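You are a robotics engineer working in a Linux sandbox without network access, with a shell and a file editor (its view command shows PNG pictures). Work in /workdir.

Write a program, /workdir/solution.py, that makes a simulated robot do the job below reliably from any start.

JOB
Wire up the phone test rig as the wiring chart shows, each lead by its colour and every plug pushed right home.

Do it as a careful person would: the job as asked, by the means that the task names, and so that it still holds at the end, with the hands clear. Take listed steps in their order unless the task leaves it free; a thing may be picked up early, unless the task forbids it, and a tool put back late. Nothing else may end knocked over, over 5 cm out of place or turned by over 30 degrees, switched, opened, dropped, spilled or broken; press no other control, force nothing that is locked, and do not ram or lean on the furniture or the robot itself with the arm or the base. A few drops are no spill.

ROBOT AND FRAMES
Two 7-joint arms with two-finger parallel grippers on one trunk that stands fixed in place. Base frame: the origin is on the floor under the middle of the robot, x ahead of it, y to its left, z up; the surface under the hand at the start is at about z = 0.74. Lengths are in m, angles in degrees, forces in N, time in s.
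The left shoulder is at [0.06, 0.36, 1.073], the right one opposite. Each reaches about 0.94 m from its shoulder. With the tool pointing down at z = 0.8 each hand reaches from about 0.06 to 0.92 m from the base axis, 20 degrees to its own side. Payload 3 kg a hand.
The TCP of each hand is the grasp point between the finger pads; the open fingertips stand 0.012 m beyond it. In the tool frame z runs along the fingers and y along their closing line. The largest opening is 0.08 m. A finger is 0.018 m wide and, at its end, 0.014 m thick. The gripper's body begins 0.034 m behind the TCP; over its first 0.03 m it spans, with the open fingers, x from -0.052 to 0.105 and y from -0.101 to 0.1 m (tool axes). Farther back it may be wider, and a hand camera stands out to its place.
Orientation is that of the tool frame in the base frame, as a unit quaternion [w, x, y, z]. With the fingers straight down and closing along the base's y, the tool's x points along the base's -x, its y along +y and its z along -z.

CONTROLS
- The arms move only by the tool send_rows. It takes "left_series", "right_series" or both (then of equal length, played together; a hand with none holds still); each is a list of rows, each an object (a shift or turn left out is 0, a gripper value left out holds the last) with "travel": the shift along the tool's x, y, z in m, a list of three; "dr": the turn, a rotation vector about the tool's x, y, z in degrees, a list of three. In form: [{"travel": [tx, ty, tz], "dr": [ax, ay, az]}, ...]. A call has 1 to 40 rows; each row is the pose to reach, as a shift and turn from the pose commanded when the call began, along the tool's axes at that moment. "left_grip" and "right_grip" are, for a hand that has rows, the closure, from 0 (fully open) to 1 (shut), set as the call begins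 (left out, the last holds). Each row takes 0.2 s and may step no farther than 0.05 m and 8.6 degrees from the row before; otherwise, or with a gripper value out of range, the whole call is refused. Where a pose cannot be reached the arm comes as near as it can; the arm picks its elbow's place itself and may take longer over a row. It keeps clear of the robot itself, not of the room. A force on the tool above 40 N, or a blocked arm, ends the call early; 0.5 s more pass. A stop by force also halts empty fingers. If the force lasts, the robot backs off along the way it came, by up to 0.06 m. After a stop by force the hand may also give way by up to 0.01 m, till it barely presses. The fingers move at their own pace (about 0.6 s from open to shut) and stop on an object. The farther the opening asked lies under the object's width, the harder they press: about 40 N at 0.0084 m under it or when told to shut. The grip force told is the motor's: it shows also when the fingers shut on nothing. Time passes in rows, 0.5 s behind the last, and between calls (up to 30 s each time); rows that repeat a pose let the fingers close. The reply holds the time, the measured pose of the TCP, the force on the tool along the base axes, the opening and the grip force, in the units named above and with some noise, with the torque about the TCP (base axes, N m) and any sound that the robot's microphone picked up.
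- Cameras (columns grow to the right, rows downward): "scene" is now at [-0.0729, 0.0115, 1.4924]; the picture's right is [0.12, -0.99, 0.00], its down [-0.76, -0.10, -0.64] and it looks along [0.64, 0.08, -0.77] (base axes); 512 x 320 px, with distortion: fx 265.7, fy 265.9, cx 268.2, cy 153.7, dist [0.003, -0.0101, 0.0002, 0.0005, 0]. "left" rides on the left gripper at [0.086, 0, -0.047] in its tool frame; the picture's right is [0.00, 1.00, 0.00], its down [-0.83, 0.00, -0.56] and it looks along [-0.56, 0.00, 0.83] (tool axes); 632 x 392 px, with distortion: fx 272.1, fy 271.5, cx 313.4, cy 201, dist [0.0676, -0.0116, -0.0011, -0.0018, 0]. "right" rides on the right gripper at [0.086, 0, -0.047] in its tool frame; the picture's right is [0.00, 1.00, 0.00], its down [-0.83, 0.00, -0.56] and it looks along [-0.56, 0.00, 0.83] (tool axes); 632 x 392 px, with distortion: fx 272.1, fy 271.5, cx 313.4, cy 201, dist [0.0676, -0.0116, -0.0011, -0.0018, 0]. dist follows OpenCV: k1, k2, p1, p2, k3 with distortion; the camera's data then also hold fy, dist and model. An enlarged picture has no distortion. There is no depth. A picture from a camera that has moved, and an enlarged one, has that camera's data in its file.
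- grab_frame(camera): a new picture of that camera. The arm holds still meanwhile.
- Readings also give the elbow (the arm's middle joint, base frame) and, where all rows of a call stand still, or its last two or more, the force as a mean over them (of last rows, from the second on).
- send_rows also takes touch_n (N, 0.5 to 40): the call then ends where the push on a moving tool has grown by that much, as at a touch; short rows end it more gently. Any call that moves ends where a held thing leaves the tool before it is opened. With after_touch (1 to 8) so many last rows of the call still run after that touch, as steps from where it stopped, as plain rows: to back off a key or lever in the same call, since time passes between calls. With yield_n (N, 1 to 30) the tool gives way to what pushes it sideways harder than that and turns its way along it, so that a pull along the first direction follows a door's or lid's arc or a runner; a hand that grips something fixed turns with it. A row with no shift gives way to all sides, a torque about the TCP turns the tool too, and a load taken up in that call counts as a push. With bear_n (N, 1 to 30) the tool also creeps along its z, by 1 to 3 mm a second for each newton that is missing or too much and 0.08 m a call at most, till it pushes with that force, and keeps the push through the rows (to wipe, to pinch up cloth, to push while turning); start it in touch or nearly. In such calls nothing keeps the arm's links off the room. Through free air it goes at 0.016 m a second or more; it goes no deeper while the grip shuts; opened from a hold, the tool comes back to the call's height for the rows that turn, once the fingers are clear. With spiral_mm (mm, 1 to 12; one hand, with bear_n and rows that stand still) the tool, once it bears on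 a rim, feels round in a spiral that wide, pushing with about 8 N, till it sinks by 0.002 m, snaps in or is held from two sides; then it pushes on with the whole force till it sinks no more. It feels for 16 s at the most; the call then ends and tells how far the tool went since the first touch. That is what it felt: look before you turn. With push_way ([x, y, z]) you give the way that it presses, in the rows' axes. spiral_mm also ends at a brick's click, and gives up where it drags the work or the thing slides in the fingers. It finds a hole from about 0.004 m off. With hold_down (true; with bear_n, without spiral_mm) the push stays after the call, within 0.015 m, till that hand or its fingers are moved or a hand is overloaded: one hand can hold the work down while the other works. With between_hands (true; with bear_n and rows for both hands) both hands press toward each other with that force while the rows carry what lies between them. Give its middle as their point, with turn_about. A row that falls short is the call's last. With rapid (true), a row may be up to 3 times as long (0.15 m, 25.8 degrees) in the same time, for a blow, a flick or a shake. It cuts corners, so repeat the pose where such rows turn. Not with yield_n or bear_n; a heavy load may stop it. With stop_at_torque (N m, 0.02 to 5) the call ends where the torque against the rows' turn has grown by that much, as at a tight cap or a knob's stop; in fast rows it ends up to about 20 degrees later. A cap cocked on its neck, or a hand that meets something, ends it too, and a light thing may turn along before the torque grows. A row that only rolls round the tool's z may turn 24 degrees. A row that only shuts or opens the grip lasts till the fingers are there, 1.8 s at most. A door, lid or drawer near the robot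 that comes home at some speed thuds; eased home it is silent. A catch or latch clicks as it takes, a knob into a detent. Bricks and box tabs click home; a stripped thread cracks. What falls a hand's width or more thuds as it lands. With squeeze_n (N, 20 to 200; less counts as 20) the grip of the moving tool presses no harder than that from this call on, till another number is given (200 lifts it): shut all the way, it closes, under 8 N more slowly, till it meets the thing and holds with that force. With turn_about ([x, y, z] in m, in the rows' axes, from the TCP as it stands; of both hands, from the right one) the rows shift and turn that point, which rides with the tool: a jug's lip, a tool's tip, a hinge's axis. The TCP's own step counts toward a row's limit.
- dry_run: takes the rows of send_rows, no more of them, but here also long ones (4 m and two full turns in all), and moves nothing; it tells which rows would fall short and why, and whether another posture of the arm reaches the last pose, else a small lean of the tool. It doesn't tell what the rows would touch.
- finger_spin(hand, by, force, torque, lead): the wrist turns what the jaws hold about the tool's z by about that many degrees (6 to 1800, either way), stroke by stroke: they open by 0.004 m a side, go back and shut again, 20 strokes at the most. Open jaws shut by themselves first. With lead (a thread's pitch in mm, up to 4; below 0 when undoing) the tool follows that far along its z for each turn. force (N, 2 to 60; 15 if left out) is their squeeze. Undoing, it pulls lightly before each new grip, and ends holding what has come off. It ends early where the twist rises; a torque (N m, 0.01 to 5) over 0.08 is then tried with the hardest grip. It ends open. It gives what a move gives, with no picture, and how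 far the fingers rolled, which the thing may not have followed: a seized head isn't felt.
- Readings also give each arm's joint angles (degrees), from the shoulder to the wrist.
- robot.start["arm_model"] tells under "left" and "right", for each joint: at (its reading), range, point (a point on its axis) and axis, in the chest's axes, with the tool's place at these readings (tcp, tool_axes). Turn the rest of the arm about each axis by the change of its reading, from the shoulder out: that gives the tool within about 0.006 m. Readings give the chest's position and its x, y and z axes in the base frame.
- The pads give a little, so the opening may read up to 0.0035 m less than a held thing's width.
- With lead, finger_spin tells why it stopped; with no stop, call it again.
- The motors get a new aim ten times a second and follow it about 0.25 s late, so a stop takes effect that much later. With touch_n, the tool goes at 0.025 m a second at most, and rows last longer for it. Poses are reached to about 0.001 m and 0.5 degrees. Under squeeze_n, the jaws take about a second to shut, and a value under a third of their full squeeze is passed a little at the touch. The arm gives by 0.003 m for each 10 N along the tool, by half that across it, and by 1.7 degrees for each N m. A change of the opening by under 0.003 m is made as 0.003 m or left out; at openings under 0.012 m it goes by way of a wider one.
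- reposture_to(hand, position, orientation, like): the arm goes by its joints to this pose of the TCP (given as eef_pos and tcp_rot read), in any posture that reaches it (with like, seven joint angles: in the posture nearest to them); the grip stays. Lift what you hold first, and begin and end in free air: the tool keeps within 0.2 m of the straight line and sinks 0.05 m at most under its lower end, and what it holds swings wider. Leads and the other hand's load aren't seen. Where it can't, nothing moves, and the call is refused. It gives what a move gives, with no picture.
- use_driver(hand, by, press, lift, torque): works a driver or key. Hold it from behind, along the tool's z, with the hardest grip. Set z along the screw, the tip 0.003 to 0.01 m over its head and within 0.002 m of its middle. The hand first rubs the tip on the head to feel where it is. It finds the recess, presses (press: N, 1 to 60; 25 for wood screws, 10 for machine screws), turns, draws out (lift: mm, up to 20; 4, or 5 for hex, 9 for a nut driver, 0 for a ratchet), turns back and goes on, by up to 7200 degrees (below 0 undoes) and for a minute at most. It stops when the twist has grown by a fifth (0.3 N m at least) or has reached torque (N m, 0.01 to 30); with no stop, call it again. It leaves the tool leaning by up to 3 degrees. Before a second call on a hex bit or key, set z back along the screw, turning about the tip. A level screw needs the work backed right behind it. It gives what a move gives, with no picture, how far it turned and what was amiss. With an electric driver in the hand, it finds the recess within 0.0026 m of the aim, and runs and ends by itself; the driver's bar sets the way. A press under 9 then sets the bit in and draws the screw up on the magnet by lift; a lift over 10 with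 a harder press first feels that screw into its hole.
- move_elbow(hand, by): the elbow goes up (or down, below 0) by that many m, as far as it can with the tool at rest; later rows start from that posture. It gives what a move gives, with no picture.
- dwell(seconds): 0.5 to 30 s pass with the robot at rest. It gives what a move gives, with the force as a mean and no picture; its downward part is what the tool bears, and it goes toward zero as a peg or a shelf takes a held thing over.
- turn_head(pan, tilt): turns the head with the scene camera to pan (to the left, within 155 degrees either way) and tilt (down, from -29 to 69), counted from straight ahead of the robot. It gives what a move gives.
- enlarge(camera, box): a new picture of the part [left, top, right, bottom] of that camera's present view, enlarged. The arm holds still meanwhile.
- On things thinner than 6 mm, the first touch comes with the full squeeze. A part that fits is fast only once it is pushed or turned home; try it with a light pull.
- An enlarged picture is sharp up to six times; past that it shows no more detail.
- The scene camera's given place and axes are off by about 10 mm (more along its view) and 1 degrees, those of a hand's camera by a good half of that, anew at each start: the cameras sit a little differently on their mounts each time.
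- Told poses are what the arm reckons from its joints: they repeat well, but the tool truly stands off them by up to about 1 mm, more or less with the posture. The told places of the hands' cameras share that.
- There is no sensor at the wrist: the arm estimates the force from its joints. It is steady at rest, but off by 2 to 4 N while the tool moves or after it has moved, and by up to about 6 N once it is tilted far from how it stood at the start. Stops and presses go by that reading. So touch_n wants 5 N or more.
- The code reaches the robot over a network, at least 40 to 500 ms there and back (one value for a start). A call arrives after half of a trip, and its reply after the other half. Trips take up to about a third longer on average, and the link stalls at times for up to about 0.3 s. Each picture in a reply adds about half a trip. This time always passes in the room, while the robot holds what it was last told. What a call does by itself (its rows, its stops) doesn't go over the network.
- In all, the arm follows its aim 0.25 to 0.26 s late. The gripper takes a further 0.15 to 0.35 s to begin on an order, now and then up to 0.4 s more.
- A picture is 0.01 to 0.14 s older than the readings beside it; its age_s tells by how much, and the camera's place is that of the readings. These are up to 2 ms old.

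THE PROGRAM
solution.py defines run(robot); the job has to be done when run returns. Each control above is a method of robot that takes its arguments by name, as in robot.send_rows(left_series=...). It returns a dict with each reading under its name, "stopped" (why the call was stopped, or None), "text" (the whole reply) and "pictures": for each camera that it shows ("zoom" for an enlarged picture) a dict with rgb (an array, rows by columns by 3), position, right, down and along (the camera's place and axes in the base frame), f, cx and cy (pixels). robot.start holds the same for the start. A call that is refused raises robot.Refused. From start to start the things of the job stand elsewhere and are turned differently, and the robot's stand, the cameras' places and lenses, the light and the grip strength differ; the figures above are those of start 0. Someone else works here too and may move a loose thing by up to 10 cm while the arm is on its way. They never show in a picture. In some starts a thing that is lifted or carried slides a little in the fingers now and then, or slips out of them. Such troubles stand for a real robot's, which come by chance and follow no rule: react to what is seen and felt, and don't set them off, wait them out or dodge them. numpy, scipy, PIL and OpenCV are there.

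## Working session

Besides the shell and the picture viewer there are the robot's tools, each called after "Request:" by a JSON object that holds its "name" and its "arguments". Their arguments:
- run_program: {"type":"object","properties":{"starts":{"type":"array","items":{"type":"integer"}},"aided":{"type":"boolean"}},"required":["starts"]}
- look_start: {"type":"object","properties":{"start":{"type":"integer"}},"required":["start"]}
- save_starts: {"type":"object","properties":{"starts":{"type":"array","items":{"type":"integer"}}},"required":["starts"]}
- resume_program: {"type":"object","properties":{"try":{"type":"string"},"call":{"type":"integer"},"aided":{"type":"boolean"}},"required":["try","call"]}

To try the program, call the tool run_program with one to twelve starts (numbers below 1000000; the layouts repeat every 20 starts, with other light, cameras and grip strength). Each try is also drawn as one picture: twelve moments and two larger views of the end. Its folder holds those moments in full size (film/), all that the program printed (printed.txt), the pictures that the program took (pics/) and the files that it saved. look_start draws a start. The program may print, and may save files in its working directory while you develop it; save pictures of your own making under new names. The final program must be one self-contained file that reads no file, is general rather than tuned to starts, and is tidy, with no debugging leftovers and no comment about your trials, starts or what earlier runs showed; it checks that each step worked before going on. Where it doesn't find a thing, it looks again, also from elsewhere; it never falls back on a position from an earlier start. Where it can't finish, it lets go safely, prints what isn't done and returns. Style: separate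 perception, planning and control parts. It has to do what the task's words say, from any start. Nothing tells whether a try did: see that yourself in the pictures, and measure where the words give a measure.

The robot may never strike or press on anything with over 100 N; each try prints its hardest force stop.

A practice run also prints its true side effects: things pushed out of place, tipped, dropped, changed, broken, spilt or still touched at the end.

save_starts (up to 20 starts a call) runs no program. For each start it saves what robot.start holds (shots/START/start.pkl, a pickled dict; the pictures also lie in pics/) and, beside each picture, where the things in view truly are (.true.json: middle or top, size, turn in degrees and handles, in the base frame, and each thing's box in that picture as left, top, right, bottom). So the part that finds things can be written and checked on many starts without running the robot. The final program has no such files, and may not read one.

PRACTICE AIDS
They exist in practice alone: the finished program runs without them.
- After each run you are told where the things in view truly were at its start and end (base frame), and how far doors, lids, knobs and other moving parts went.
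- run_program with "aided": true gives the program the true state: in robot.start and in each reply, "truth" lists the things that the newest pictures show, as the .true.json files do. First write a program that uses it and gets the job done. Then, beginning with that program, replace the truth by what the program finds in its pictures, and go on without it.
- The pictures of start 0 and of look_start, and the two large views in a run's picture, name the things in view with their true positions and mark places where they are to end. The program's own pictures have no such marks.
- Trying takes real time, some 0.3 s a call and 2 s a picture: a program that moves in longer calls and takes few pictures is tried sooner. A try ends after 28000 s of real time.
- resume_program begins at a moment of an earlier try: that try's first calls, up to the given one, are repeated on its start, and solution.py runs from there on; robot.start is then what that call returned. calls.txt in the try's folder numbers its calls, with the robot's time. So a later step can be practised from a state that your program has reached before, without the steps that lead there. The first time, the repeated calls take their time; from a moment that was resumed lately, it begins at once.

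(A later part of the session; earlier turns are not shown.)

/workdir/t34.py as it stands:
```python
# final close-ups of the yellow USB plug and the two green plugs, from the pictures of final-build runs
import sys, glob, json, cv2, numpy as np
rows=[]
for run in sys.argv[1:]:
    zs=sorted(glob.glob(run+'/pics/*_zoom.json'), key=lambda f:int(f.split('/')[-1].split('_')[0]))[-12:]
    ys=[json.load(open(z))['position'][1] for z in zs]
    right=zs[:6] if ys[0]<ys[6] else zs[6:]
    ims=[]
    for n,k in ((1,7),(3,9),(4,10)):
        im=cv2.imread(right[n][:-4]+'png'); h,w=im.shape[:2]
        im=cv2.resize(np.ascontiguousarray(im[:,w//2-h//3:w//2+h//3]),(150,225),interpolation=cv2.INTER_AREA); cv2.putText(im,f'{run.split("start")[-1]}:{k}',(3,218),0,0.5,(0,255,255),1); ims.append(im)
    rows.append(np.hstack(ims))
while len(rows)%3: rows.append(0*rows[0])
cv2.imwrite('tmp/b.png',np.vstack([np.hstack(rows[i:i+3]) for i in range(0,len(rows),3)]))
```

Request:
{"name": "run_program", "arguments": {"starts": [170,131,132,133,134,135,136,137,138,139]}}

```text
start 170: the program ran to its end; ended at 730 s after 444 calls; force stops 0; side effects: none; picture: runs/054_start170/film.png
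truly, at the start (base frame, m): blue lead middle [0.376, 0.188, 0.742]; blue phone plug middle [0.486, 0.204, 0.744], turned -96.0 degrees; blue usb plug middle [0.48, 0.149, 0.744], turned -96.0 degrees; red lead middle [0.415, -0.139, 0.743]; red banana plug middle [0.498, -0.061, 0.745], turned -66.0 degrees; red banana plug middle [0.526, -0.11, 0.745], turned -61.0 degrees; black lead middle [0.411, 0.079, 0.742]; black banana plug middle [0.525, 0.091, 0.745], turned -98.0 degrees; black banana plug middle [0.517, 0.036, 0.745], turned -98.0 degrees; white lead middle [0.334, -0.164, 0.743]; white usb plug middle [0.439, -0.128, 0.745], turned -86.0 degrees; white phone plug middle [0.442, -0.175, 0.745], turned -82.0 degrees; yellow lead middle [0.439, -0.399, 0.743]; yellow usb plug middle [0.545, -0.401, 0.744], turned -105.0 degrees; yellow power plug middle [0.541, -0.458, 0.745], turned -108.0 degrees; green lead middle [0.398, -0.334, 0.743]
truly, at the end (base frame, m): blue lead middle [0.485, 0.119, 0.76]; blue phone plug middle [0.591, 0.161, 0.776], turned -90.0 degrees; blue usb plug middle [0.591, 0.08, 0.776], turned -90.0 degrees; red lead middle [0.511, -0.075, 0.76]; red banana plug middle [0.593, 0.028, 0.776], turned -90.0 degrees; red banana plug middle [0.593, -0.078, 0.776], turned -90.0 degrees; black lead middle [0.485, -0.061, 0.758]; black banana plug middle [0.593, -0.014, 0.776], turned -90.0 degrees; black banana plug middle [0.593, -0.116, 0.776], turned -90.0 degrees; white lead middle [0.51, -0.175, 0.764]; white usb plug middle [0.591, -0.158, 0.776], turned -91.0 degrees; white phone plug middle [0.591, -0.287, 0.776], turned -91.0 degrees; yellow lead middle [0.503, -0.31, 0.766]; yellow usb plug middle [0.591, -0.198,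 0.776], turned -89.0 degrees; yellow power plug middle [0.592, -0.421, 0.776], turned -90.0 degrees; green lead middle [0.516, -0.298, 0.765]
All twelve plugs are home.

start 131: the program ran to its end; ended at 694 s after 422 calls; force stops 0; side effects: none; picture: runs/054_start131/film.png
truly, at the start (base frame, m): blue lead middle [0.402, 0.317, 0.742]; blue phone plug middle [0.512, 0.336, 0.744], turned -95.0 degrees; blue usb plug middle [0.508, 0.28, 0.744], turned -95.0 degrees; red lead middle [0.425, 0.105, 0.744]; red banana plug middle [0.54, 0.099, 0.746], turned -108.0 degrees; red banana plug middle [0.521, 0.04, 0.745], turned -109.0 degrees; black lead middle [0.462, 0.133, 0.742]; black banana plug middle [0.542, 0.215, 0.745], turned -58.0 degrees; black banana plug middle [0.572, 0.168, 0.745], turned -57.0 degrees; white lead middle [0.401, -0.061, 0.742]; white usb plug middle [0.504, -0.019, 0.744], turned -82.0 degrees; white phone plug middle [0.511, -0.074, 0.744], turned -82.0 degrees; yellow lead middle [0.407, -0.268, 0.742]; yellow usb plug middle [0.504, -0.212, 0.744], turned -74.0 degrees; yellow power plug middle [0.52, -0.266, 0.745], turned -74.0 degrees; green lead middle [0.503, -0.169, 0.742]
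truly, at the end (base frame, m): blue lead middle [0.535, 0.268, 0.76]; blue phone plug middle [0.641, 0.311, 0.776], turned -90.0 degrees; blue usb plug middle [0.641, 0.23, 0.776], turned -90.0 degrees; red lead middle [0.535, 0.126, 0.758]; red banana plug middle [0.643, 0.178, 0.776], turned -90.0 degrees; red banana plug middle [0.643, 0.072, 0.776], turned -90.0 degrees; black lead middle [0.534, 0.083, 0.759]; black banana plug middle [0.643, 0.136, 0.776], turned -90.0 degrees; black banana plug middle [0.643, 0.034, 0.776], turned -90.0 degrees; white lead middle [0.538, -0.072, 0.759]; white usb plug middle [0.641, -0.008, 0.776], turned -90.0 degrees; white phone plug middle [0.641, -0.137, 0.776], turned -90.0 degrees; yellow lead middle [0.548, -0.159, 0.762]; yellow usb plug middle [0.641, -0.048, 0.776], turned -90.0 degrees; yellow power plug middle [0.642, -0.271, 0.776], turned -91.0 degrees; green lead middle [0.535, -0.19, 0.758]
All twelve plugs are home.

start 132: the program ran to its end; ended at 820 s after 497 calls; force stops 0; side effects: none; picture: runs/054_start132/film.png
truly, at the start (base frame, m): blue lead middle [0.541, 0.23, 0.742]; blue phone plug middle [0.639, 0.282, 0.744], turned -77.0 degrees; blue usb plug middle [0.652, 0.228, 0.744], turned -77.0 degrees; red lead middle [0.547, 0.071, 0.742]; red banana plug middle [0.662, 0.05, 0.745], turned -119.0 degrees; red banana plug middle [0.635, 0.0, 0.745], turned -119.0 degrees; black lead middle [0.491, 0.155, 0.742]; black banana plug middle [0.606, 0.15, 0.745], turned -106.0 degrees; black banana plug middle [0.59, 0.097, 0.745], turned -106.0 degrees; white lead middle [0.517, -0.062, 0.742]; white usb plug middle [0.628, -0.055, 0.744], turned -101.0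 degrees; white phone plug middle [0.617, -0.11, 0.744], turned -101.0 degrees; yellow lead middle [0.513, -0.293, 0.742]; yellow usb plug middle [0.625, -0.305, 0.744], turned -110.0 degrees; yellow power plug middle [0.606, -0.358, 0.745], turned -110.0 degrees; green lead middle [0.523, -0.172, 0.742]
truly, at the end (base frame, m): blue lead middle [0.585, 0.218, 0.76]; blue phone plug middle [0.691, 0.261, 0.776], turned -90.0 degrees; blue usb plug middle [0.691, 0.18, 0.776], turned -90.0 degrees; red lead middle [0.587, 0.058, 0.759]; red banana plug middle [0.693, 0.128, 0.776], turned -90.0 degrees; red banana plug middle [0.693, 0.022, 0.776], turned -90.0 degrees; black lead middle [0.585, 0.041, 0.76]; black banana plug middle [0.693, 0.086, 0.776], turned -90.0 degrees; black banana plug middle [0.693, -0.016, 0.776], turned -90.0 degrees; white lead middle [0.588, -0.123, 0.758]; white usb plug middle [0.691, -0.058, 0.776], turned -90.0 degrees; white phone plug middle [0.691, -0.187, 0.776], turned -90.0 degrees; yellow lead middle [0.598, -0.209, 0.763]; yellow usb plug middle [0.691, -0.098, 0.776], turned -90.0 degrees; yellow power plug middle [0.692, -0.321, 0.776], turned -90.0 degrees; green lead middle [0.585, -0.244, 0.757]
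All twelve plugs are home.

start 133: the program ran to its end; ended at 1050 s after 641 calls; force stops 0; side effects: none; picture: runs/054_start133/film.png
truly, at the start (base frame, m): blue lead middle [0.506, 0.363, 0.742]; blue phone plug middle [0.61, 0.402, 0.744], turned -84.0 degrees; blue usb plug middle [0.616, 0.346, 0.744], turned -84.0 degrees; red lead middle [0.464, 0.105, 0.744]; red banana plug middle [0.576, 0.109, 0.745], turned -99.0 degrees; red banana plug middle [0.567, 0.054, 0.745], turned -99.0 degrees; black lead middle [0.471, 0.182, 0.742]; black banana plug middle [0.572, 0.237, 0.745], turned -76.0 degrees; black banana plug middle [0.586, 0.183, 0.745], turned -76.0 degrees; white lead middle [0.388, 0.085, 0.742]; white usb plug middle [0.499, 0.076, 0.744], turned -110.0 degrees; white phone plug middle [0.48, 0.023, 0.744], turned -110.0 degrees; yellow lead middle [0.433, -0.28, 0.742]; yellow usb plug middle [0.531, -0.227, 0.744], turned -76.0 degrees; yellow power plug middle [0.545, -0.281, 0.745], turned -76.0 degrees; green lead middle [0.393, -0.107, 0.742]
truly, at the end (base frame, m): blue lead middle [0.535, 0.268, 0.758]; blue phone plug middle [0.641, 0.311, 0.776], turned -90.0 degrees; blue usb plug middle [0.641, 0.23, 0.776], turned -90.0 degrees; red lead middle [0.537, 0.115, 0.758]; red banana plug middle [0.643, 0.178, 0.776], turned -90.0 degrees; red banana plug middle [0.643, 0.072, 0.776], turned -90.0 degrees; black lead middle [0.534, 0.086, 0.758]; black banana plug middle [0.643, 0.136, 0.776], turned -90.0 degrees; black banana plug middle [0.643, 0.034, 0.776], turned -90.0 degrees; white lead middle [0.539, -0.078, 0.756]; white usb plug middle [0.641, -0.008, 0.776], turned -90.0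 degrees; white phone plug middle [0.641, -0.137, 0.776], turned -90.0 degrees; yellow lead middle [0.556, -0.144, 0.763]; yellow usb plug middle [0.641, -0.048, 0.776], turned -90.0 degrees; yellow power plug middle [0.642, -0.271, 0.776], turned -91.0 degrees; green lead middle [0.535, -0.195, 0.757]
Going on from a new look: the fingers didn't close on the red lead alone.
Going on from a new look: the fingers didn't close on the red lead alone.
Going on from a new look: the fingers didn't close on the red lead alone.
Going on from a new look: the fingers didn't close on the red lead alone.
Going on from a new look: the left hand was stopped.
All twelve plugs are home.

start 134: the program ran to its end; ended at 677 s after 435 calls; force stops 0; side effects: none; picture: runs/054_start134/film.png
truly, at the start (base frame, m): blue lead middle [0.373, 0.175, 0.742]; blue phone plug middle [0.48, 0.204, 0.744], turned -89.0 degrees; blue usb plug middle [0.481, 0.148, 0.744], turned -89.0 degrees; red lead middle [0.421, -0.084, 0.742]; red banana plug middle [0.526, -0.038, 0.745], turned -80.0 degrees; red banana plug middle [0.535, -0.093, 0.745], turned -80.0 degrees; black lead middle [0.409, 0.053, 0.742]; black banana plug middle [0.516, 0.096, 0.745], turned -82.0 degrees; black banana plug middle [0.523, 0.041, 0.745], turned -82.0 degrees; white lead middle [0.419, -0.164, 0.742]; white usb plug middle [0.529, -0.145, 0.744], turned -94.0 degrees; white phone plug middle [0.524, -0.2, 0.744], turned -94.0 degrees; yellow lead middle [0.339, -0.43, 0.743]; yellow usb plug middle [0.428, -0.363, 0.745], turned -68.0 degrees; yellow power plug middle [0.451, -0.414, 0.745], turned -68.0 degrees; green lead middle [0.447, -0.339, 0.742]
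truly, at the end (base frame, m): blue lead middle [0.504, 0.074, 0.765]; blue phone plug middle [0.591, 0.161, 0.776], turned -90.0 degrees; blue usb plug middle [0.591, 0.08, 0.776], turned -89.0 degrees; red lead middle [0.485, -0.026, 0.756]; red banana plug middle [0.593, 0.028, 0.776], turned -90.0 degrees; red banana plug middle [0.593, -0.078, 0.776], turned -90.0 degrees; black lead middle [0.488, -0.044, 0.76]; black banana plug middle [0.593, -0.014, 0.776], turned -90.0 degrees; black banana plug middle [0.593, -0.116, 0.776], turned -90.0 degrees; white lead middle [0.491, -0.24, 0.758]; white usb plug middle [0.591, -0.158, 0.776], turned -90.0 degrees; white phone plug middle [0.591, -0.286, 0.776], turned -92.0 degrees; yellow lead middle [0.498, -0.308, 0.763]; yellow usb plug middle [0.591, -0.198, 0.776], turned -89.0 degrees; yellow power plug middle [0.592, -0.421, 0.776], turned -91.0 degrees; green lead middle [0.486, -0.336, 0.758]
All twelve plugs are home.

start 135: the program ran to its end; ended at 906 s after 470 calls; force stops 0; side effects: none; picture: runs/054_start135/film.png
truly, at the start (base frame, m): blue lead middle [0.575, 0.213, 0.743]; blue phone plug middle [0.656, 0.29, 0.744], turned -60.0 degrees; blue usb plug middle [0.682, 0.241, 0.744], turned -64.0 degrees; red lead middle [0.541, 0.072, 0.742]; red banana plug middle [0.656, 0.066, 0.745], turned -107.0 degrees; red banana plug middle [0.639, 0.012, 0.745], turned -107.0 degrees; black lead middle [0.536, 0.156, 0.743]; black banana plug middle [0.648, 0.164, 0.746], turned -98.0 degrees; black banana plug middle [0.643, 0.111, 0.745], turned -100.0 degrees; white lead middle [0.494, -0.087, 0.742]; white usb plug middle [0.605, -0.084, 0.744], turned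 -103.0 degrees; white phone plug middle [0.592, -0.138, 0.744], turned -103.0 degrees; yellow lead middle [0.452, -0.304, 0.742]; yellow usb plug middle [0.553, -0.256, 0.744], turned -79.0 degrees; yellow power plug middle [0.564, -0.311, 0.745], turned -79.0 degrees; green lead middle [0.572, -0.184, 0.742]
truly, at the end (base frame, m): blue lead middle [0.603, 0.176, 0.765]; blue phone plug middle [0.691, 0.261, 0.776], turned -90.0 degrees; blue usb plug middle [0.691, 0.18, 0.776], turned -89.0 degrees; red lead middle [0.585, 0.073, 0.756]; red banana plug middle [0.693, 0.128, 0.776], turned -90.0 degrees; red banana plug middle [0.693, 0.022, 0.776], turned -90.0 degrees; black lead middle [0.589, 0.058, 0.761]; black banana plug middle [0.693, 0.086, 0.776], turned -90.0 degrees; black banana plug middle [0.693, -0.016, 0.776], turned -90.0 degrees; white lead middle [0.588, -0.122, 0.758]; white usb plug middle [0.691, -0.058, 0.776], turned -90.0 degrees; white phone plug middle [0.691, -0.187, 0.776], turned -90.0 degrees; yellow lead middle [0.598, -0.21, 0.763]; yellow usb plug middle [0.691, -0.098, 0.776], turned -89.0 degrees; yellow power plug middle [0.692, -0.321, 0.776], turned -90.0 degrees; green lead middle [0.585, -0.239, 0.758]
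Going on from a new look: the fingers didn't close on the blue lead alone.
All twelve plugs are home.

start 136: the program ran to its end; ended at 734 s after 451 calls; force stops 0; side effects: none; picture: runs/054_start136/film.png
truly, at the start (base frame, m): blue lead middle [0.41, 0.297, 0.742]; blue phone plug middle [0.517, 0.33, 0.744], turned -87.0 degrees; blue usb plug middle [0.519, 0.274, 0.744], turned -87.0 degrees; red lead middle [0.387, 0.068, 0.742]; red banana plug middle [0.499, 0.09, 0.745], turned -94.0 degrees; red banana plug middle [0.496, 0.034, 0.745], turned -94.0 degrees; black lead middle [0.376, 0.143, 0.742]; black banana plug middle [0.483, 0.182, 0.745], turned -84.0 degrees; black banana plug middle [0.489, 0.127, 0.745], turned -84.0 degrees; white lead middle [0.339, -0.082, 0.742]; white usb plug middle [0.441, -0.037, 0.744], turned -81.0 degrees; white phone plug middle [0.449, -0.092, 0.744], turned -81.0 degrees; yellow lead middle [0.412, -0.368, 0.742]; yellow usb plug middle [0.508, -0.311, 0.744], turned -74.0 degrees; yellow power plug middle [0.524, -0.365, 0.745], turned -74.0 degrees; green lead middle [0.438, -0.253, 0.742]
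truly, at the end (base frame, m): blue lead middle [0.532, 0.158, 0.773]; blue phone plug middle [0.591, 0.26, 0.776], turned -89.0 degrees; blue usb plug middle [0.591, 0.18, 0.776], turned -90.0 degrees; red lead middle [0.485, 0.08, 0.758]; red banana plug middle [0.593, 0.128, 0.776], turned -90.0 degrees; red banana plug middle [0.593, 0.022, 0.776], turned -90.0 degrees; black lead middle [0.484, 0.031, 0.759]; black banana plug middle [0.593, 0.086, 0.776], turned -90.0 degrees; black banana plug middle [0.593, -0.016, 0.776], turned -90.0 degrees; white lead middle [0.488, -0.118, 0.758]; white usb plug middle [0.591, -0.058, 0.776], turned -90.0 degrees; white phone plug middle [0.591, -0.187, 0.776], turned -91.0 degrees; yellow lead middle [0.499, -0.209, 0.761]; yellow usb plug middle [0.591, -0.098, 0.776], turned -90.0 degrees; yellow power plug middle [0.592, -0.321, 0.776], turned -90.0 degrees; green lead middle [0.494, -0.221, 0.763]
All twelve plugs are home.

start 137: the program ran to its end; ended at 846 s after 514 calls; force stops 0; side effects: none; picture: runs/054_start137/film.png
truly, at the start (base frame, m): blue lead middle [0.535, 0.28, 0.742]; blue phone plug middle [0.646, 0.284, 0.744], turned -103.0 degrees; blue usb plug middle [0.634, 0.229, 0.744], turned -103.0 degrees; red lead middle [0.435, -0.016, 0.742]; red banana plug middle [0.541, 0.028, 0.745], turned -82.0 degrees; red banana plug middle [0.549, -0.028, 0.745], turned -82.0 degrees; black lead middle [0.439, 0.083, 0.742]; black banana plug middle [0.539, 0.14, 0.745], turned -74.0 degrees; black banana plug middle [0.554, 0.086, 0.745], turned -74.0 degrees; white lead middle [0.377, -0.103, 0.742]; white usb plug middle [0.486, -0.082, 0.744], turned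 -93.0 degrees; white phone plug middle [0.482, -0.138, 0.744], turned -93.0 degrees; yellow lead middle [0.352, -0.377, 0.742]; yellow usb plug middle [0.454, -0.331, 0.744], turned -80.0 degrees; yellow power plug middle [0.464, -0.386, 0.745], turned -80.0 degrees; green lead middle [0.487, -0.295, 0.742]
truly, at the end (base frame, m): blue lead middle [0.535, 0.169, 0.76]; blue phone plug middle [0.641, 0.211, 0.776], turned -90.0 degrees; blue usb plug middle [0.641, 0.13, 0.776], turned -90.0 degrees; red lead middle [0.535, 0.029, 0.758]; red banana plug middle [0.643, 0.078, 0.776], turned -90.0 degrees; red banana plug middle [0.643, -0.028, 0.776], turned -90.0 degrees; black lead middle [0.534, -0.019, 0.759]; black banana plug middle [0.643, 0.036, 0.776], turned -90.0 degrees; black banana plug middle [0.643, -0.066, 0.776], turned -90.0 degrees; white lead middle [0.538, -0.172, 0.758]; white usb plug middle [0.641, -0.108, 0.776], turned -90.0 degrees; white phone plug middle [0.641, -0.237, 0.776], turned -90.0 degrees; yellow lead middle [0.548, -0.26, 0.763]; yellow usb plug middle [0.641, -0.148, 0.776], turned -90.0 degrees; yellow power plug middle [0.642, -0.371, 0.776], turned -90.0 degrees; green lead middle [0.537, -0.28, 0.758]
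Going on from a new look: the fingers didn't close on the blue lead alone.
All twelve plugs are home.

start 138: the program ran to its end; ended at 870 s after 462 calls; force stops 0; side effects: none; picture: runs/054_start138/film.png
truly, at the start (base frame, m): blue lead middle [0.414, 0.232, 0.742]; blue phone plug middle [0.524, 0.244, 0.744], turned -98.0 degrees; blue usb plug middle [0.517, 0.189, 0.744], turned -98.0 degrees; red lead middle [0.496, 0.037, 0.743]; red banana plug middle [0.606, -0.002, 0.745], turned -120.0 degrees; red banana plug middle [0.571, -0.048, 0.745], turned -123.0 degrees; black lead middle [0.448, 0.086, 0.743]; black banana plug middle [0.559, 0.116, 0.745], turned -88.0 degrees; black banana plug middle [0.56, 0.064, 0.746], turned -89.0 degrees; white lead middle [0.517, -0.187, 0.742]; white usb plug middle [0.628, -0.179, 0.744], turned -100.0 degrees; white phone plug middle [0.618, -0.234, 0.744], turned -100.0 degrees; yellow lead middle [0.448, -0.344, 0.742]; yellow usb plug middle [0.554, -0.308, 0.744], turned -86.0 degrees; yellow power plug middle [0.559, -0.363, 0.745], turned -86.0 degrees; green lead middle [0.385, -0.179, 0.743]
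truly, at the end (base frame, m): blue lead middle [0.535, 0.168, 0.759]; blue phone plug middle [0.641, 0.211, 0.776], turned -90.0 degrees; blue usb plug middle [0.641, 0.13, 0.776], turned -90.0 degrees; red lead middle [0.535, 0.029, 0.759]; red banana plug middle [0.643, 0.078, 0.776], turned -90.0 degrees; red banana plug middle [0.643, -0.028, 0.776], turned -90.0 degrees; black lead middle [0.535, -0.022, 0.758]; black banana plug middle [0.643, 0.036, 0.776], turned -90.0 degrees; black banana plug middle [0.643, -0.066, 0.776], turned -90.0 degrees; white lead middle [0.537, -0.173, 0.758]; white usb plug middle [0.641, -0.108, 0.776], turned -89.0 degrees; white phone plug middle [0.641, -0.237, 0.776], turned -91.0 degrees; yellow lead middle [0.549, -0.259, 0.762]; yellow usb plug middle [0.641, -0.148, 0.776], turned -90.0 degrees; yellow power plug middle [0.642, -0.371, 0.776], turned -90.0 degrees; green lead middle [0.535, -0.302, 0.758]
All twelve plugs are home.

start 139: the program ran to its end; ended at 848 s after 527 calls; force stops 0; side effects: none; picture: runs/054_start139/film.png
truly, at the start (base frame, m): blue lead middle [0.54, 0.411, 0.742]; blue phone plug middle [0.644, 0.449, 0.744], turned -84.0 degrees; blue usb plug middle [0.65, 0.394, 0.744], turned -84.0 degrees; red lead middle [0.536, 0.103, 0.742]; red banana plug middle [0.638, 0.154, 0.745], turned -78.0 degrees; red banana plug middle [0.65, 0.099, 0.745], turned -78.0 degrees; black lead middle [0.47, 0.227, 0.742]; black banana plug middle [0.581, 0.253, 0.745], turned -91.0 degrees; black banana plug middle [0.581, 0.197, 0.745], turned -91.0 degrees; white lead middle [0.542, 0.023, 0.742]; white usb plug middle [0.653, 0.034, 0.744], turned -99.0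 degrees; white phone plug middle [0.643, -0.022, 0.744], turned -99.0 degrees; yellow lead middle [0.414, -0.139, 0.742]; yellow usb plug middle [0.521, -0.105, 0.744], turned -87.0 degrees; yellow power plug middle [0.524, -0.161, 0.746], turned -87.0 degrees; green lead middle [0.562, -0.159, 0.742]
truly, at the end (base frame, m): blue lead middle [0.585, 0.319, 0.759]; blue phone plug middle [0.691, 0.361, 0.776], turned -90.0 degrees; blue usb plug middle [0.691, 0.28, 0.776], turned -90.0 degrees; red lead middle [0.585, 0.175, 0.758]; red banana plug middle [0.693, 0.228, 0.776], turned -90.0 degrees; red banana plug middle [0.693, 0.122, 0.776], turned -90.0 degrees; black lead middle [0.584, 0.133, 0.759]; black banana plug middle [0.693, 0.186, 0.776], turned -90.0 degrees; black banana plug middle [0.693, 0.084, 0.776], turned -90.0 degrees; white lead middle [0.588, -0.018, 0.758]; white usb plug middle [0.691, 0.042, 0.776], turned -90.0 degrees; white phone plug middle [0.691, -0.087, 0.776], turned -90.0 degrees; yellow lead middle [0.599, -0.109, 0.761]; yellow usb plug middle [0.691, 0.002, 0.776], turned -90.0 degrees; yellow power plug middle [0.692, -0.221, 0.776], turned -91.0 degrees; green lead middle [0.594, -0.121, 0.763]
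All twelve plugs are home.
```

```bash
cd /workdir; python3 t34.py runs/054_*; for r in 041 045 054; do echo $r $(cat runs/${r}_*/printed.txt | grep -c "didn't close"); done; ls runs/054_start136/film | tail -4; python3 -c "
import cv2
im=cv2.imread('runs/054_start136/film.png'); cv2.imwrite('tmp/a.png',im[600:])"
```

```text
041 1
045 2
054 6
08_347s.png
09_485s.png
10_602s.png
11_734s.png
```

View /workdir/tmp/b.png

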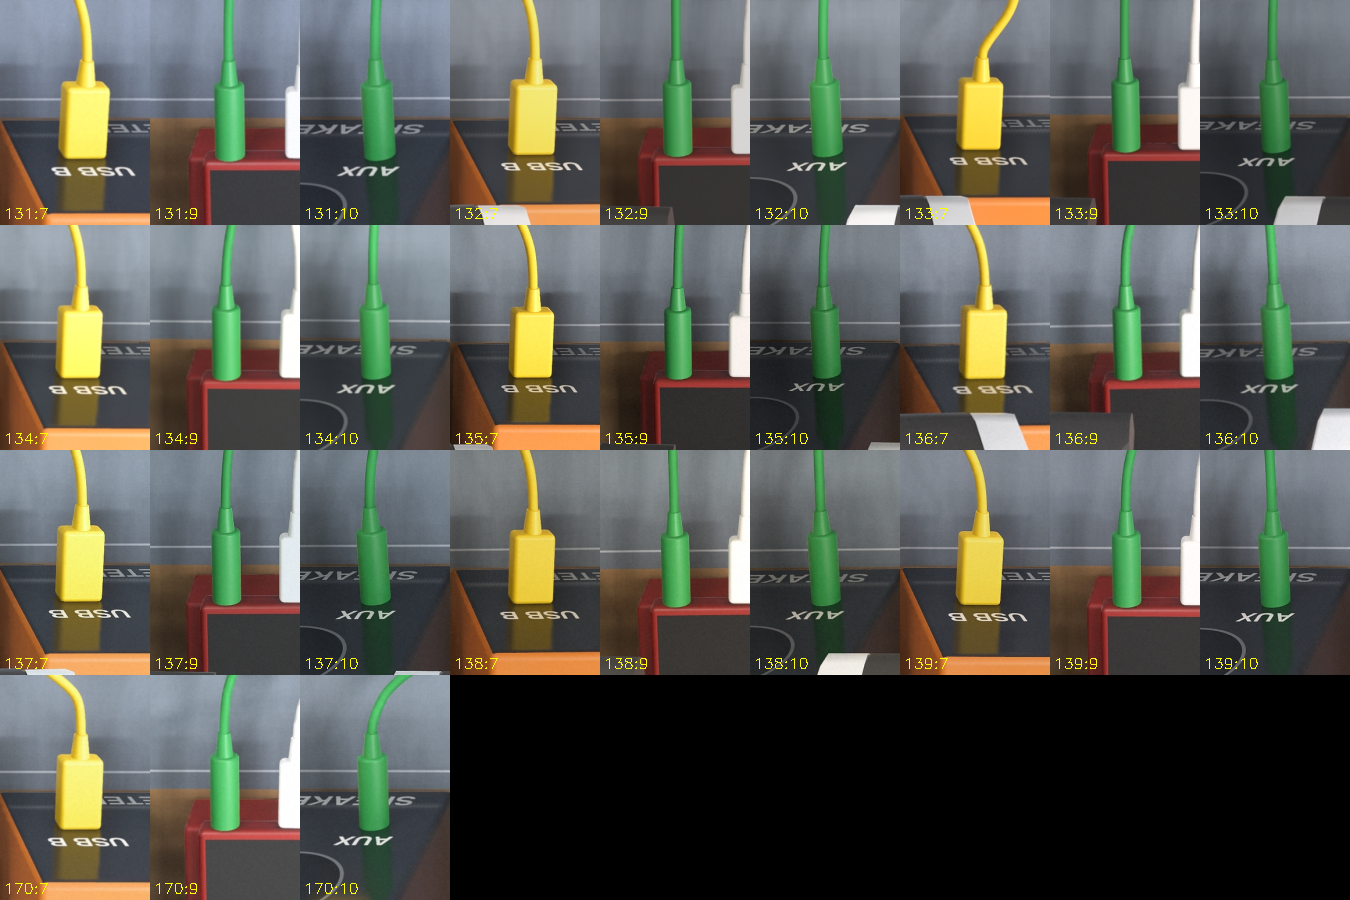

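View /workdir/tmp/a.png

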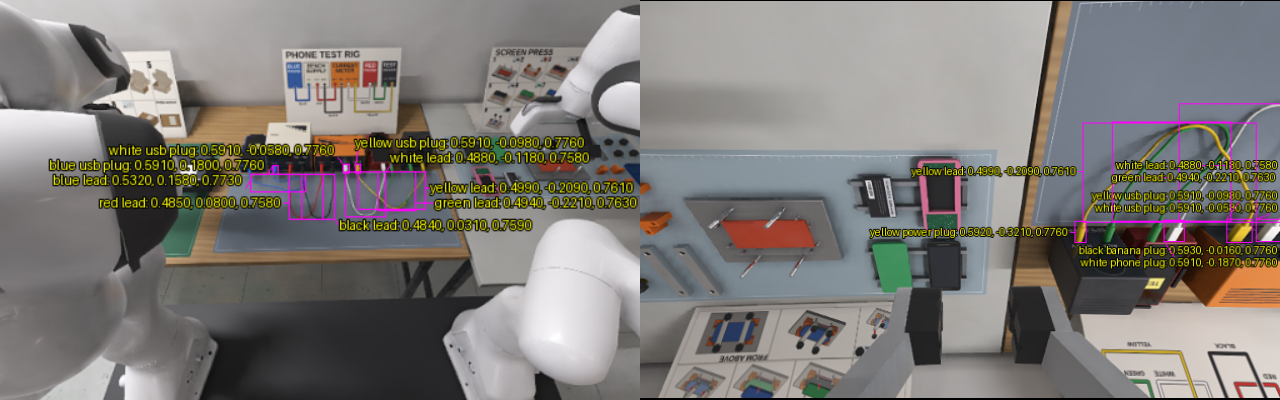

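Request:
{"name": "run_program", "arguments": {"starts": [140,141,142,143,144,145,146,147,148,149]}}

```text
start 140: the program ran to its end; ended at 1102 s after 538 calls; force stops 0; side effects: none; picture: runs/055_start140/film.png
truly, at the start (base frame, m): blue lead middle [0.577, 0.336, 0.742]; blue phone plug middle [0.681, 0.297, 0.744], turned -125.0 degrees; blue usb plug middle [0.649, 0.251, 0.744], turned -125.0 degrees; red lead middle [0.539, 0.069, 0.742]; red banana plug middle [0.653, 0.059, 0.745], turned -110.0 degrees; red banana plug middle [0.634, 0.006, 0.745], turned -108.0 degrees; black lead middle [0.521, 0.089, 0.745]; black banana plug middle [0.6, 0.174, 0.745], turned -54.0 degrees; black banana plug middle [0.628, 0.127, 0.746], turned -54.0 degrees; white lead middle [0.538, -0.062, 0.742]; white usb plug middle [0.648, -0.044, 0.744], turned -96.0 degrees; white phone plug middle [0.642, -0.1, 0.744], turned -96.0 degrees; yellow lead middle [0.405, -0.211, 0.742]; yellow usb plug middle [0.517, -0.206, 0.744], turned -102.0 degrees; yellow power plug middle [0.506, -0.261, 0.745], turned -102.0 degrees; green lead middle [0.522, -0.215, 0.743]
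truly, at the end (base frame, m): blue lead middle [0.585, 0.219, 0.759]; blue phone plug middle [0.691, 0.261, 0.776], turned -90.0 degrees; blue usb plug middle [0.691, 0.18, 0.776], turned -90.0 degrees; red lead middle [0.585, 0.076, 0.758]; red banana plug middle [0.693, 0.128, 0.776], turned -90.0 degrees; red banana plug middle [0.693, 0.022, 0.776], turned -90.0 degrees; black lead middle [0.585, 0.038, 0.758]; black banana plug middle [0.693, 0.086, 0.776], turned -90.0 degrees; black banana plug middle [0.693, -0.016, 0.776], turned -90.0 degrees; white lead middle [0.588, -0.121, 0.758]; white usb plug middle [0.691, -0.058, 0.776], turned -90.0 degrees; white phone plug middle [0.691, -0.187, 0.776], turned -91.0 degrees; yellow lead middle [0.6, -0.207, 0.76]; yellow usb plug middle [0.691, -0.098, 0.776], turned -90.0 degrees; yellow power plug middle [0.692, -0.321, 0.776], turned -90.0 degrees; green lead middle [0.598, -0.218, 0.759]
All twelve plugs are home.

start 141: the program ran to its end; ended at 725 s after 435 calls; force stops 0; side effects: none; picture: runs/055_start141/film.png
truly, at the start (base frame, m): blue lead middle [0.532, 0.383, 0.742]; blue phone plug middle [0.637, 0.419, 0.744], turned -85.0 degrees; blue usb plug middle [0.642, 0.364, 0.744], turned -85.0 degrees; red lead middle [0.532, 0.165, 0.742]; red banana plug middle [0.643, 0.138, 0.745], turned -118.0 degrees; red banana plug middle [0.617, 0.088, 0.745], turned -118.0 degrees; black lead middle [0.505, 0.28, 0.742]; black banana plug middle [0.616, 0.252, 0.745], turned -119.0 degrees; black banana plug middle [0.59, 0.202, 0.745], turned -119.0 degrees; white lead middle [0.54, -0.012, 0.742]; white usb plug middle [0.64, 0.037, 0.744], turned -79.0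 degrees; white phone plug middle [0.65, -0.018, 0.744], turned -79.0 degrees; yellow lead middle [0.489, -0.143, 0.743]; yellow usb plug middle [0.594, -0.173, 0.745], turned -120.0 degrees; yellow power plug middle [0.571, -0.222, 0.745], turned -121.0 degrees; green lead middle [0.545, -0.115, 0.743]
truly, at the end (base frame, m): blue lead middle [0.585, 0.318, 0.759]; blue phone plug middle [0.691, 0.361, 0.776], turned -90.0 degrees; blue usb plug middle [0.691, 0.28, 0.776], turned -90.0 degrees; red lead middle [0.585, 0.167, 0.759]; red banana plug middle [0.693, 0.228, 0.776], turned -90.0 degrees; red banana plug middle [0.693, 0.122, 0.776], turned -90.0 degrees; black lead middle [0.587, 0.153, 0.758]; black banana plug middle [0.693, 0.186, 0.776], turned -90.0 degrees; black banana plug middle [0.693, 0.084, 0.776], turned -91.0 degrees; white lead middle [0.588, -0.026, 0.758]; white usb plug middle [0.691, 0.042, 0.776], turned -90.0 degrees; white phone plug middle [0.691, -0.087, 0.776], turned -90.0 degrees; yellow lead middle [0.599, -0.107, 0.761]; yellow usb plug middle [0.691, 0.002, 0.776], turned -89.0 degrees; yellow power plug middle [0.692, -0.221, 0.776], turned -91.0 degrees; green lead middle [0.584, -0.15, 0.759]
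All twelve plugs are home.

start 142: the program ran to its end; ended at 818 s after 466 calls; force stops 0; side effects: none; picture: runs/055_start142/film.png
truly, at the start (base frame, m): blue lead middle [0.362, 0.335, 0.742]; blue phone plug middle [0.468, 0.371, 0.744], turned -86.0 degrees; blue usb plug middle [0.472, 0.315, 0.744], turned -86.0 degrees; red lead middle [0.377, 0.201, 0.744]; red banana plug middle [0.487, 0.174, 0.745], turned -117.0 degrees; red banana plug middle [0.462, 0.125, 0.745], turned -118.0 degrees; black lead middle [0.463, 0.247, 0.743]; black banana plug middle [0.573, 0.284, 0.745], turned -86.0 degrees; black banana plug middle [0.576, 0.229, 0.745], turned -87.0 degrees; white lead middle [0.429, 0.098, 0.742]; white usb plug middle [0.539, 0.078, 0.744], turned -115.0 degrees; white phone plug middle [0.514, 0.027, 0.744], turned -115.0 degrees; yellow lead middle [0.461, -0.288, 0.742]; yellow usb plug middle [0.545, -0.213, 0.744], turned -63.0 degrees; yellow power plug middle [0.571, -0.263, 0.745], turned -63.0 degrees; green lead middle [0.414, -0.092, 0.742]
truly, at the end (base frame, m): blue lead middle [0.485, 0.318, 0.759]; blue phone plug middle [0.591, 0.361, 0.776], turned -90.0 degrees; blue usb plug middle [0.591, 0.28, 0.776], turned -90.0 degrees; red lead middle [0.486, 0.163, 0.759]; red banana plug middle [0.593, 0.228, 0.776], turned -90.0 degrees; red banana plug middle [0.593, 0.122, 0.776], turned -90.0 degrees; black lead middle [0.485, 0.147, 0.76]; black banana plug middle [0.593, 0.186, 0.776], turned -90.0 degrees; black banana plug middle [0.593, 0.084, 0.776], turned -90.0 degrees; white lead middle [0.487, -0.023, 0.759]; white usb plug middle [0.591, 0.042, 0.776], turned -90.0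 degrees; white phone plug middle [0.591, -0.087, 0.776], turned -91.0 degrees; yellow lead middle [0.498, -0.11, 0.761]; yellow usb plug middle [0.591, 0.001, 0.776], turned -88.0 degrees; yellow power plug middle [0.592, -0.221, 0.776], turned -90.0 degrees; green lead middle [0.485, -0.154, 0.757]
All twelve plugs are home.

start 143: the program ran to its end; ended at 878 s after 522 calls; force stops 0; side effects: none; picture: runs/055_start143/film.png
truly, at the start (base frame, m): blue lead middle [0.448, 0.308, 0.742]; blue phone plug middle [0.556, 0.28, 0.744], turned -119.0 degrees; blue usb plug middle [0.529, 0.231, 0.744], turned -119.0 degrees; red lead middle [0.462, 0.082, 0.742]; red banana plug middle [0.578, 0.074, 0.745], turned -112.0 degrees; red banana plug middle [0.556, 0.022, 0.745], turned -112.0 degrees; black lead middle [0.415, 0.184, 0.742]; black banana plug middle [0.526, 0.156, 0.745], turned -118.0 degrees; black banana plug middle [0.5, 0.107, 0.745], turned -118.0 degrees; white lead middle [0.446, -0.195, 0.742]; white usb plug middle [0.523, -0.118, 0.744], turned -64.0 degrees; white phone plug middle [0.555, -0.165, 0.744], turned -60.0 degrees; yellow lead middle [0.36, -0.321, 0.742]; yellow usb plug middle [0.471, -0.307, 0.744], turned -97.0 degrees; yellow power plug middle [0.464, -0.362, 0.745], turned -97.0 degrees; green lead middle [0.385, -0.226, 0.743]
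truly, at the end (base frame, m): blue lead middle [0.485, 0.218, 0.76]; blue phone plug middle [0.591, 0.261, 0.776], turned -90.0 degrees; blue usb plug middle [0.591, 0.18, 0.776], turned -90.0 degrees; red lead middle [0.485, 0.069, 0.758]; red banana plug middle [0.593, 0.128, 0.776], turned -90.0 degrees; red banana plug middle [0.593, 0.022, 0.776], turned -90.0 degrees; black lead middle [0.484, 0.033, 0.76]; black banana plug middle [0.593, 0.086, 0.776], turned -90.0 degrees; black banana plug middle [0.593, -0.016, 0.776], turned -90.0 degrees; white lead middle [0.488, -0.121, 0.759]; white usb plug middle [0.591, -0.058, 0.776], turned -90.0 degrees; white phone plug middle [0.591, -0.187, 0.776], turned -90.0 degrees; yellow lead middle [0.498, -0.209, 0.763]; yellow usb plug middle [0.591, -0.098, 0.776], turned -90.0 degrees; yellow power plug middle [0.592, -0.321, 0.776], turned -91.0 degrees; green lead middle [0.485, -0.244, 0.758]
All twelve plugs are home.

start 144: the program ran to its end; ended at 746 s after 440 calls; force stops 0; side effects: none; picture: runs/055_start144/film.png
truly, at the start (base frame, m): blue lead middle [0.492, 0.331, 0.742]; blue phone plug middle [0.599, 0.36, 0.744], turned -89.0 degrees; blue usb plug middle [0.6, 0.304, 0.744], turned -89.0 degrees; red lead middle [0.407, 0.077, 0.742]; red banana plug middle [0.519, 0.101, 0.745], turned -92.0 degrees; red banana plug middle [0.517, 0.045, 0.745], turned -92.0 degrees; black lead middle [0.434, 0.232, 0.742]; black banana plug middle [0.549, 0.233, 0.745], turned -104.0 degrees; black banana plug middle [0.536, 0.179, 0.745], turned -104.0 degrees; white lead middle [0.539, 0.036, 0.742]; white usb plug middle [0.614, 0.105, 0.744], turned -119.0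 degrees; white phone plug middle [0.587, 0.056, 0.744], turned -119.0 degrees; yellow lead middle [0.389, -0.221, 0.742]; yellow usb plug middle [0.477, -0.153, 0.744], turned -67.0 degrees; yellow power plug middle [0.5, -0.204, 0.745], turned -67.0 degrees; green lead middle [0.518, -0.226, 0.743]
truly, at the end (base frame, m): blue lead middle [0.535, 0.269, 0.76]; blue phone plug middle [0.641, 0.311, 0.776], turned -90.0 degrees; blue usb plug middle [0.641, 0.23, 0.776], turned -90.0 degrees; red lead middle [0.535, 0.127, 0.759]; red banana plug middle [0.643, 0.178, 0.776], turned -90.0 degrees; red banana plug middle [0.643, 0.072, 0.776], turned -90.0 degrees; black lead middle [0.534, 0.082, 0.758]; black banana plug middle [0.643, 0.136, 0.776], turned -90.0 degrees; black banana plug middle [0.643, 0.034, 0.776], turned -90.0 degrees; white lead middle [0.552, -0.107, 0.759]; white usb plug middle [0.641, -0.008, 0.776], turned -90.0 degrees; white phone plug middle [0.641, -0.137, 0.776], turned -91.0 degrees; yellow lead middle [0.549, -0.159, 0.76]; yellow usb plug middle [0.641, -0.048, 0.776], turned -89.0 degrees; yellow power plug middle [0.642, -0.271, 0.776], turned -91.0 degrees; green lead middle [0.536, -0.202, 0.758]
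All twelve plugs are home.

start 145: the program ran to its end; ended at 784 s after 504 calls; force stops 0; side effects: none; picture: runs/055_start145/film.png
truly, at the start (base frame, m): blue lead middle [0.353, 0.27, 0.743]; blue phone plug middle [0.441, 0.332, 0.744], turned -70.0 degrees; blue usb plug middle [0.47, 0.271, 0.744], turned -80.0 degrees; red lead middle [0.393, 0.094, 0.742]; red banana plug middle [0.489, 0.156, 0.745], turned -71.0 degrees; red banana plug middle [0.507, 0.103, 0.745], turned -71.0 degrees; black lead middle [0.442, 0.26, 0.742]; black banana plug middle [0.557, 0.275, 0.745], turned -95.0 degrees; black banana plug middle [0.55, 0.22, 0.745], turned -95.0 degrees; white lead middle [0.35, -0.001, 0.743]; white usb plug middle [0.456, 0.032, 0.744], turned -86.0 degrees; white phone plug middle [0.457, -0.01, 0.745], turned -82.0 degrees; yellow lead middle [0.391, -0.218, 0.742]; yellow usb plug middle [0.501, -0.196, 0.744], turned -94.0 degrees; yellow power plug middle [0.498, -0.252, 0.745], turned -94.0 degrees; green lead middle [0.426, -0.059, 0.742]
truly, at the end (base frame, m): blue lead middle [0.485, 0.324, 0.759]; blue phone plug middle [0.591, 0.361, 0.776], turned -90.0 degrees; blue usb plug middle [0.591, 0.28, 0.776], turned -90.0 degrees; red lead middle [0.489, 0.16, 0.756]; red banana plug middle [0.593, 0.228, 0.776], turned -90.0 degrees; red banana plug middle [0.593, 0.122, 0.776], turned -90.0 degrees; black lead middle [0.484, 0.134, 0.76]; black banana plug middle [0.593, 0.186, 0.776], turned -90.0 degrees; black banana plug middle [0.593, 0.084, 0.776], turned -90.0 degrees; white lead middle [0.488, -0.023, 0.759]; white usb plug middle [0.591, 0.042, 0.776], turned -90.0 degrees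; white phone plug middle [0.591, -0.087, 0.776], turned -90.0 degrees; yellow lead middle [0.498, -0.109, 0.761]; yellow usb plug middle [0.591, 0.002, 0.776], turned -90.0 degrees; yellow power plug middle [0.592, -0.221, 0.776], turned -91.0 degrees; green lead middle [0.485, -0.153, 0.757]
All twelve plugs are home.

start 146: the program ran to its end; ended at 732 s after 459 calls; force stops 0; side effects: none; picture: runs/055_start146/film.png
truly, at the start (base frame, m): blue lead middle [0.508, 0.323, 0.742]; blue phone plug middle [0.605, 0.378, 0.744], turned -75.0 degrees; blue usb plug middle [0.62, 0.324, 0.744], turned -75.0 degrees; red lead middle [0.476, 0.004, 0.743]; red banana plug middle [0.551, 0.089, 0.745], turned -58.0 degrees; red banana plug middle [0.587, 0.041, 0.745], turned -61.0 degrees; black lead middle [0.42, 0.172, 0.742]; black banana plug middle [0.53, 0.204, 0.745], turned -88.0 degrees; black banana plug middle [0.532, 0.148, 0.745], turned -88.0 degrees; white lead middle [0.484, -0.026, 0.744]; white usb plug middle [0.597, -0.017, 0.745], turned -98.0 degrees; white phone plug middle [0.584, -0.071, 0.744], turned -100.0 degrees; yellow lead middle [0.34, -0.285, 0.741]; yellow usb plug middle [0.434, -0.225, 0.744], turned -72.0 degrees; yellow power plug middle [0.452, -0.277, 0.745], turned -72.0 degrees; green lead middle [0.38, -0.152, 0.742]
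truly, at the end (base frame, m): blue lead middle [0.535, 0.269, 0.759]; blue phone plug middle [0.641, 0.311, 0.776], turned -90.0 degrees; blue usb plug middle [0.641, 0.23, 0.776], turned -90.0 degrees; red lead middle [0.556, 0.081, 0.759]; red banana plug middle [0.643, 0.178, 0.776], turned -90.0 degrees; red banana plug middle [0.643, 0.072, 0.776], turned -90.0 degrees; black lead middle [0.535, 0.088, 0.758]; black banana plug middle [0.643, 0.136, 0.776], turned -90.0 degrees; black banana plug middle [0.643, 0.034, 0.776], turned -90.0 degrees; white lead middle [0.542, -0.054, 0.756]; white usb plug middle [0.641, -0.008, 0.776], turned -90.0 degrees; white phone plug middle [0.641, -0.137, 0.776], turned -92.0 degrees; yellow lead middle [0.549, -0.16, 0.759]; yellow usb plug middle [0.641, -0.048, 0.776], turned -90.0 degrees; yellow power plug middle [0.642, -0.271, 0.776], turned -90.0 degrees; green lead middle [0.535, -0.2, 0.758]
All twelve plugs are home.

start 147: the program ran to its end; ended at 866 s after 529 calls; force stops 0; side effects: none; picture: runs/055_start147/film.png
truly, at the start (base frame, m): blue lead middle [0.569, 0.332, 0.742]; blue phone plug middle [0.68, 0.343, 0.744], turned -99.0 degrees; blue usb plug middle [0.672, 0.288, 0.744], turned -99.0 degrees; red lead middle [0.491, 0.092, 0.742]; red banana plug middle [0.597, 0.137, 0.745], turned -81.0 degrees; red banana plug middle [0.605, 0.081, 0.745], turned -81.0 degrees; black lead middle [0.553, 0.168, 0.742]; black banana plug middle [0.658, 0.207, 0.745], turned -79.0 degrees; black banana plug middle [0.668, 0.152, 0.745], turned -79.0 degrees; white lead middle [0.486, -0.082, 0.742]; white usb plug middle [0.567, -0.006, 0.744], turned -62.0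 degrees; white phone plug middle [0.594, -0.055, 0.744], turned -62.0 degrees; yellow lead middle [0.511, -0.29, 0.742]; yellow usb plug middle [0.621, -0.271, 0.744], turned -94.0 degrees; yellow power plug middle [0.617, -0.326, 0.745], turned -94.0 degrees; green lead middle [0.522, -0.158, 0.742]
truly, at the end (base frame, m): blue lead middle [0.585, 0.271, 0.759]; blue phone plug middle [0.691, 0.311, 0.776], turned -90.0 degrees; blue usb plug middle [0.691, 0.23, 0.776], turned -90.0 degrees; red lead middle [0.59, 0.123, 0.753]; red banana plug middle [0.693, 0.178, 0.776], turned -90.0 degrees; red banana plug middle [0.693, 0.072, 0.776], turned -90.0 degrees; black lead middle [0.586, 0.098, 0.758]; black banana plug middle [0.693, 0.136, 0.776], turned -89.0 degrees; black banana plug middle [0.693, 0.034, 0.776], turned -90.0 degrees; white lead middle [0.588, -0.073, 0.758]; white usb plug middle [0.691, -0.008, 0.776], turned -90.0 degrees; white phone plug middle [0.691, -0.137, 0.776], turned -91.0 degrees; yellow lead middle [0.598, -0.161, 0.764]; yellow usb plug middle [0.691, -0.048, 0.777], turned -89.0 degrees; yellow power plug middle [0.692, -0.271, 0.776], turned -89.0 degrees; green lead middle [0.585, -0.195, 0.757]
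Going on from a new look: the fingers didn't close on the blue lead alone.
Going on from a new look: the left hand was stopped.
All twelve plugs are home.

start 148: the program ran to its end; ended at 753 s after 477 calls; force stops 0; side effects: none; picture: runs/055_start148/film.png
truly, at the start (base frame, m): blue lead middle [0.481, 0.343, 0.742]; blue phone plug middle [0.589, 0.319, 0.744], turned -117.0 degrees; blue usb plug middle [0.564, 0.269, 0.744], turned -117.0 degrees; red lead middle [0.45, 0.023, 0.742]; red banana plug middle [0.563, 0.042, 0.745], turned -95.0 degrees; red banana plug middle [0.559, -0.014, 0.745], turned -95.0 degrees; black lead middle [0.406, 0.125, 0.742]; black banana plug middle [0.515, 0.16, 0.745], turned -86.0 degrees; black banana plug middle [0.519, 0.104, 0.745], turned -86.0 degrees; white lead middle [0.374, -0.086, 0.742]; white usb plug middle [0.467, -0.025, 0.744], turned -72.0 degrees; white phone plug middle [0.484, -0.079, 0.744], turned -72.0 degrees; yellow lead middle [0.446, -0.308, 0.742]; yellow usb plug middle [0.558, -0.31, 0.744], turned -105.0 degrees; yellow power plug middle [0.544, -0.364, 0.745], turned -105.0 degrees; green lead middle [0.322, -0.214, 0.742]
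truly, at the end (base frame, m): blue lead middle [0.485, 0.219, 0.759]; blue phone plug middle [0.591, 0.261, 0.776], turned -90.0 degrees; blue usb plug middle [0.591, 0.18, 0.776], turned -90.0 degrees; red lead middle [0.487, 0.059, 0.759]; red banana plug middle [0.593, 0.128, 0.776], turned -90.0 degrees; red banana plug middle [0.593, 0.022, 0.776], turned -90.0 degrees; black lead middle [0.485, 0.041, 0.76]; black banana plug middle [0.593, 0.086, 0.776], turned -90.0 degrees; black banana plug middle [0.593, -0.016, 0.776], turned -90.0 degrees; white lead middle [0.488, -0.124, 0.758]; white usb plug middle [0.591, -0.058, 0.776], turned -90.0 degrees; white phone plug middle [0.591, -0.187, 0.776], turned -90.0 degrees; yellow lead middle [0.498, -0.209, 0.762]; yellow usb plug middle [0.591, -0.098, 0.776], turned -89.0 degrees; yellow power plug middle [0.592, -0.321, 0.776], turned -90.0 degrees; green lead middle [0.486, -0.239, 0.755]
All twelve plugs are home.

start 149: the program ran to its end; ended at 874 s after 465 calls; force stops 0; side effects: none; picture: runs/055_start149/film.png
truly, at the start (base frame, m): blue lead middle [0.421, 0.249, 0.742]; blue phone plug middle [0.525, 0.288, 0.744], turned -84.0 degrees; blue usb plug middle [0.531, 0.232, 0.744], turned -84.0 degrees; red lead middle [0.46, 0.078, 0.742]; red banana plug middle [0.575, 0.086, 0.745], turned -100.0 degrees; red banana plug middle [0.564, 0.031, 0.745], turned -100.0 degrees; black lead middle [0.379, 0.14, 0.742]; black banana plug middle [0.482, 0.19, 0.745], turned -78.0 degrees; black banana plug middle [0.494, 0.135, 0.745], turned -79.0 degrees; white lead middle [0.359, -0.129, 0.742]; white usb plug middle [0.442, -0.055, 0.744], turned -63.0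 degrees; white phone plug middle [0.468, -0.105, 0.744], turned -63.0 degrees; yellow lead middle [0.357, -0.319, 0.743]; yellow usb plug middle [0.448, -0.255, 0.745], turned -69.0 degrees; yellow power plug middle [0.469, -0.306, 0.745], turned -69.0 degrees; green lead middle [0.469, -0.249, 0.742]
truly, at the end (base frame, m): blue lead middle [0.485, 0.219, 0.76]; blue phone plug middle [0.591, 0.261, 0.777], turned -90.0 degrees; blue usb plug middle [0.591, 0.18, 0.776], turned -90.0 degrees; red lead middle [0.485, 0.076, 0.758]; red banana plug middle [0.593, 0.128, 0.776], turned -90.0 degrees; red banana plug middle [0.593, 0.022, 0.776], turned -90.0 degrees; black lead middle [0.484, 0.034, 0.759]; black banana plug middle [0.593, 0.086, 0.776], turned -90.0 degrees; black banana plug middle [0.593, -0.016, 0.776], turned -90.0 degrees; white lead middle [0.487, -0.123, 0.76]; white usb plug middle [0.591, -0.058, 0.777], turned -90.0 degrees; white phone plug middle [0.591, -0.187, 0.776], turned -90.0 degrees; yellow lead middle [0.499, -0.209, 0.761]; yellow usb plug middle [0.591, -0.098, 0.776], turned -89.0 degrees; yellow power plug middle [0.592, -0.321, 0.776], turned -91.0 degrees; green lead middle [0.485, -0.255, 0.757]
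All twelve plugs are home.
```

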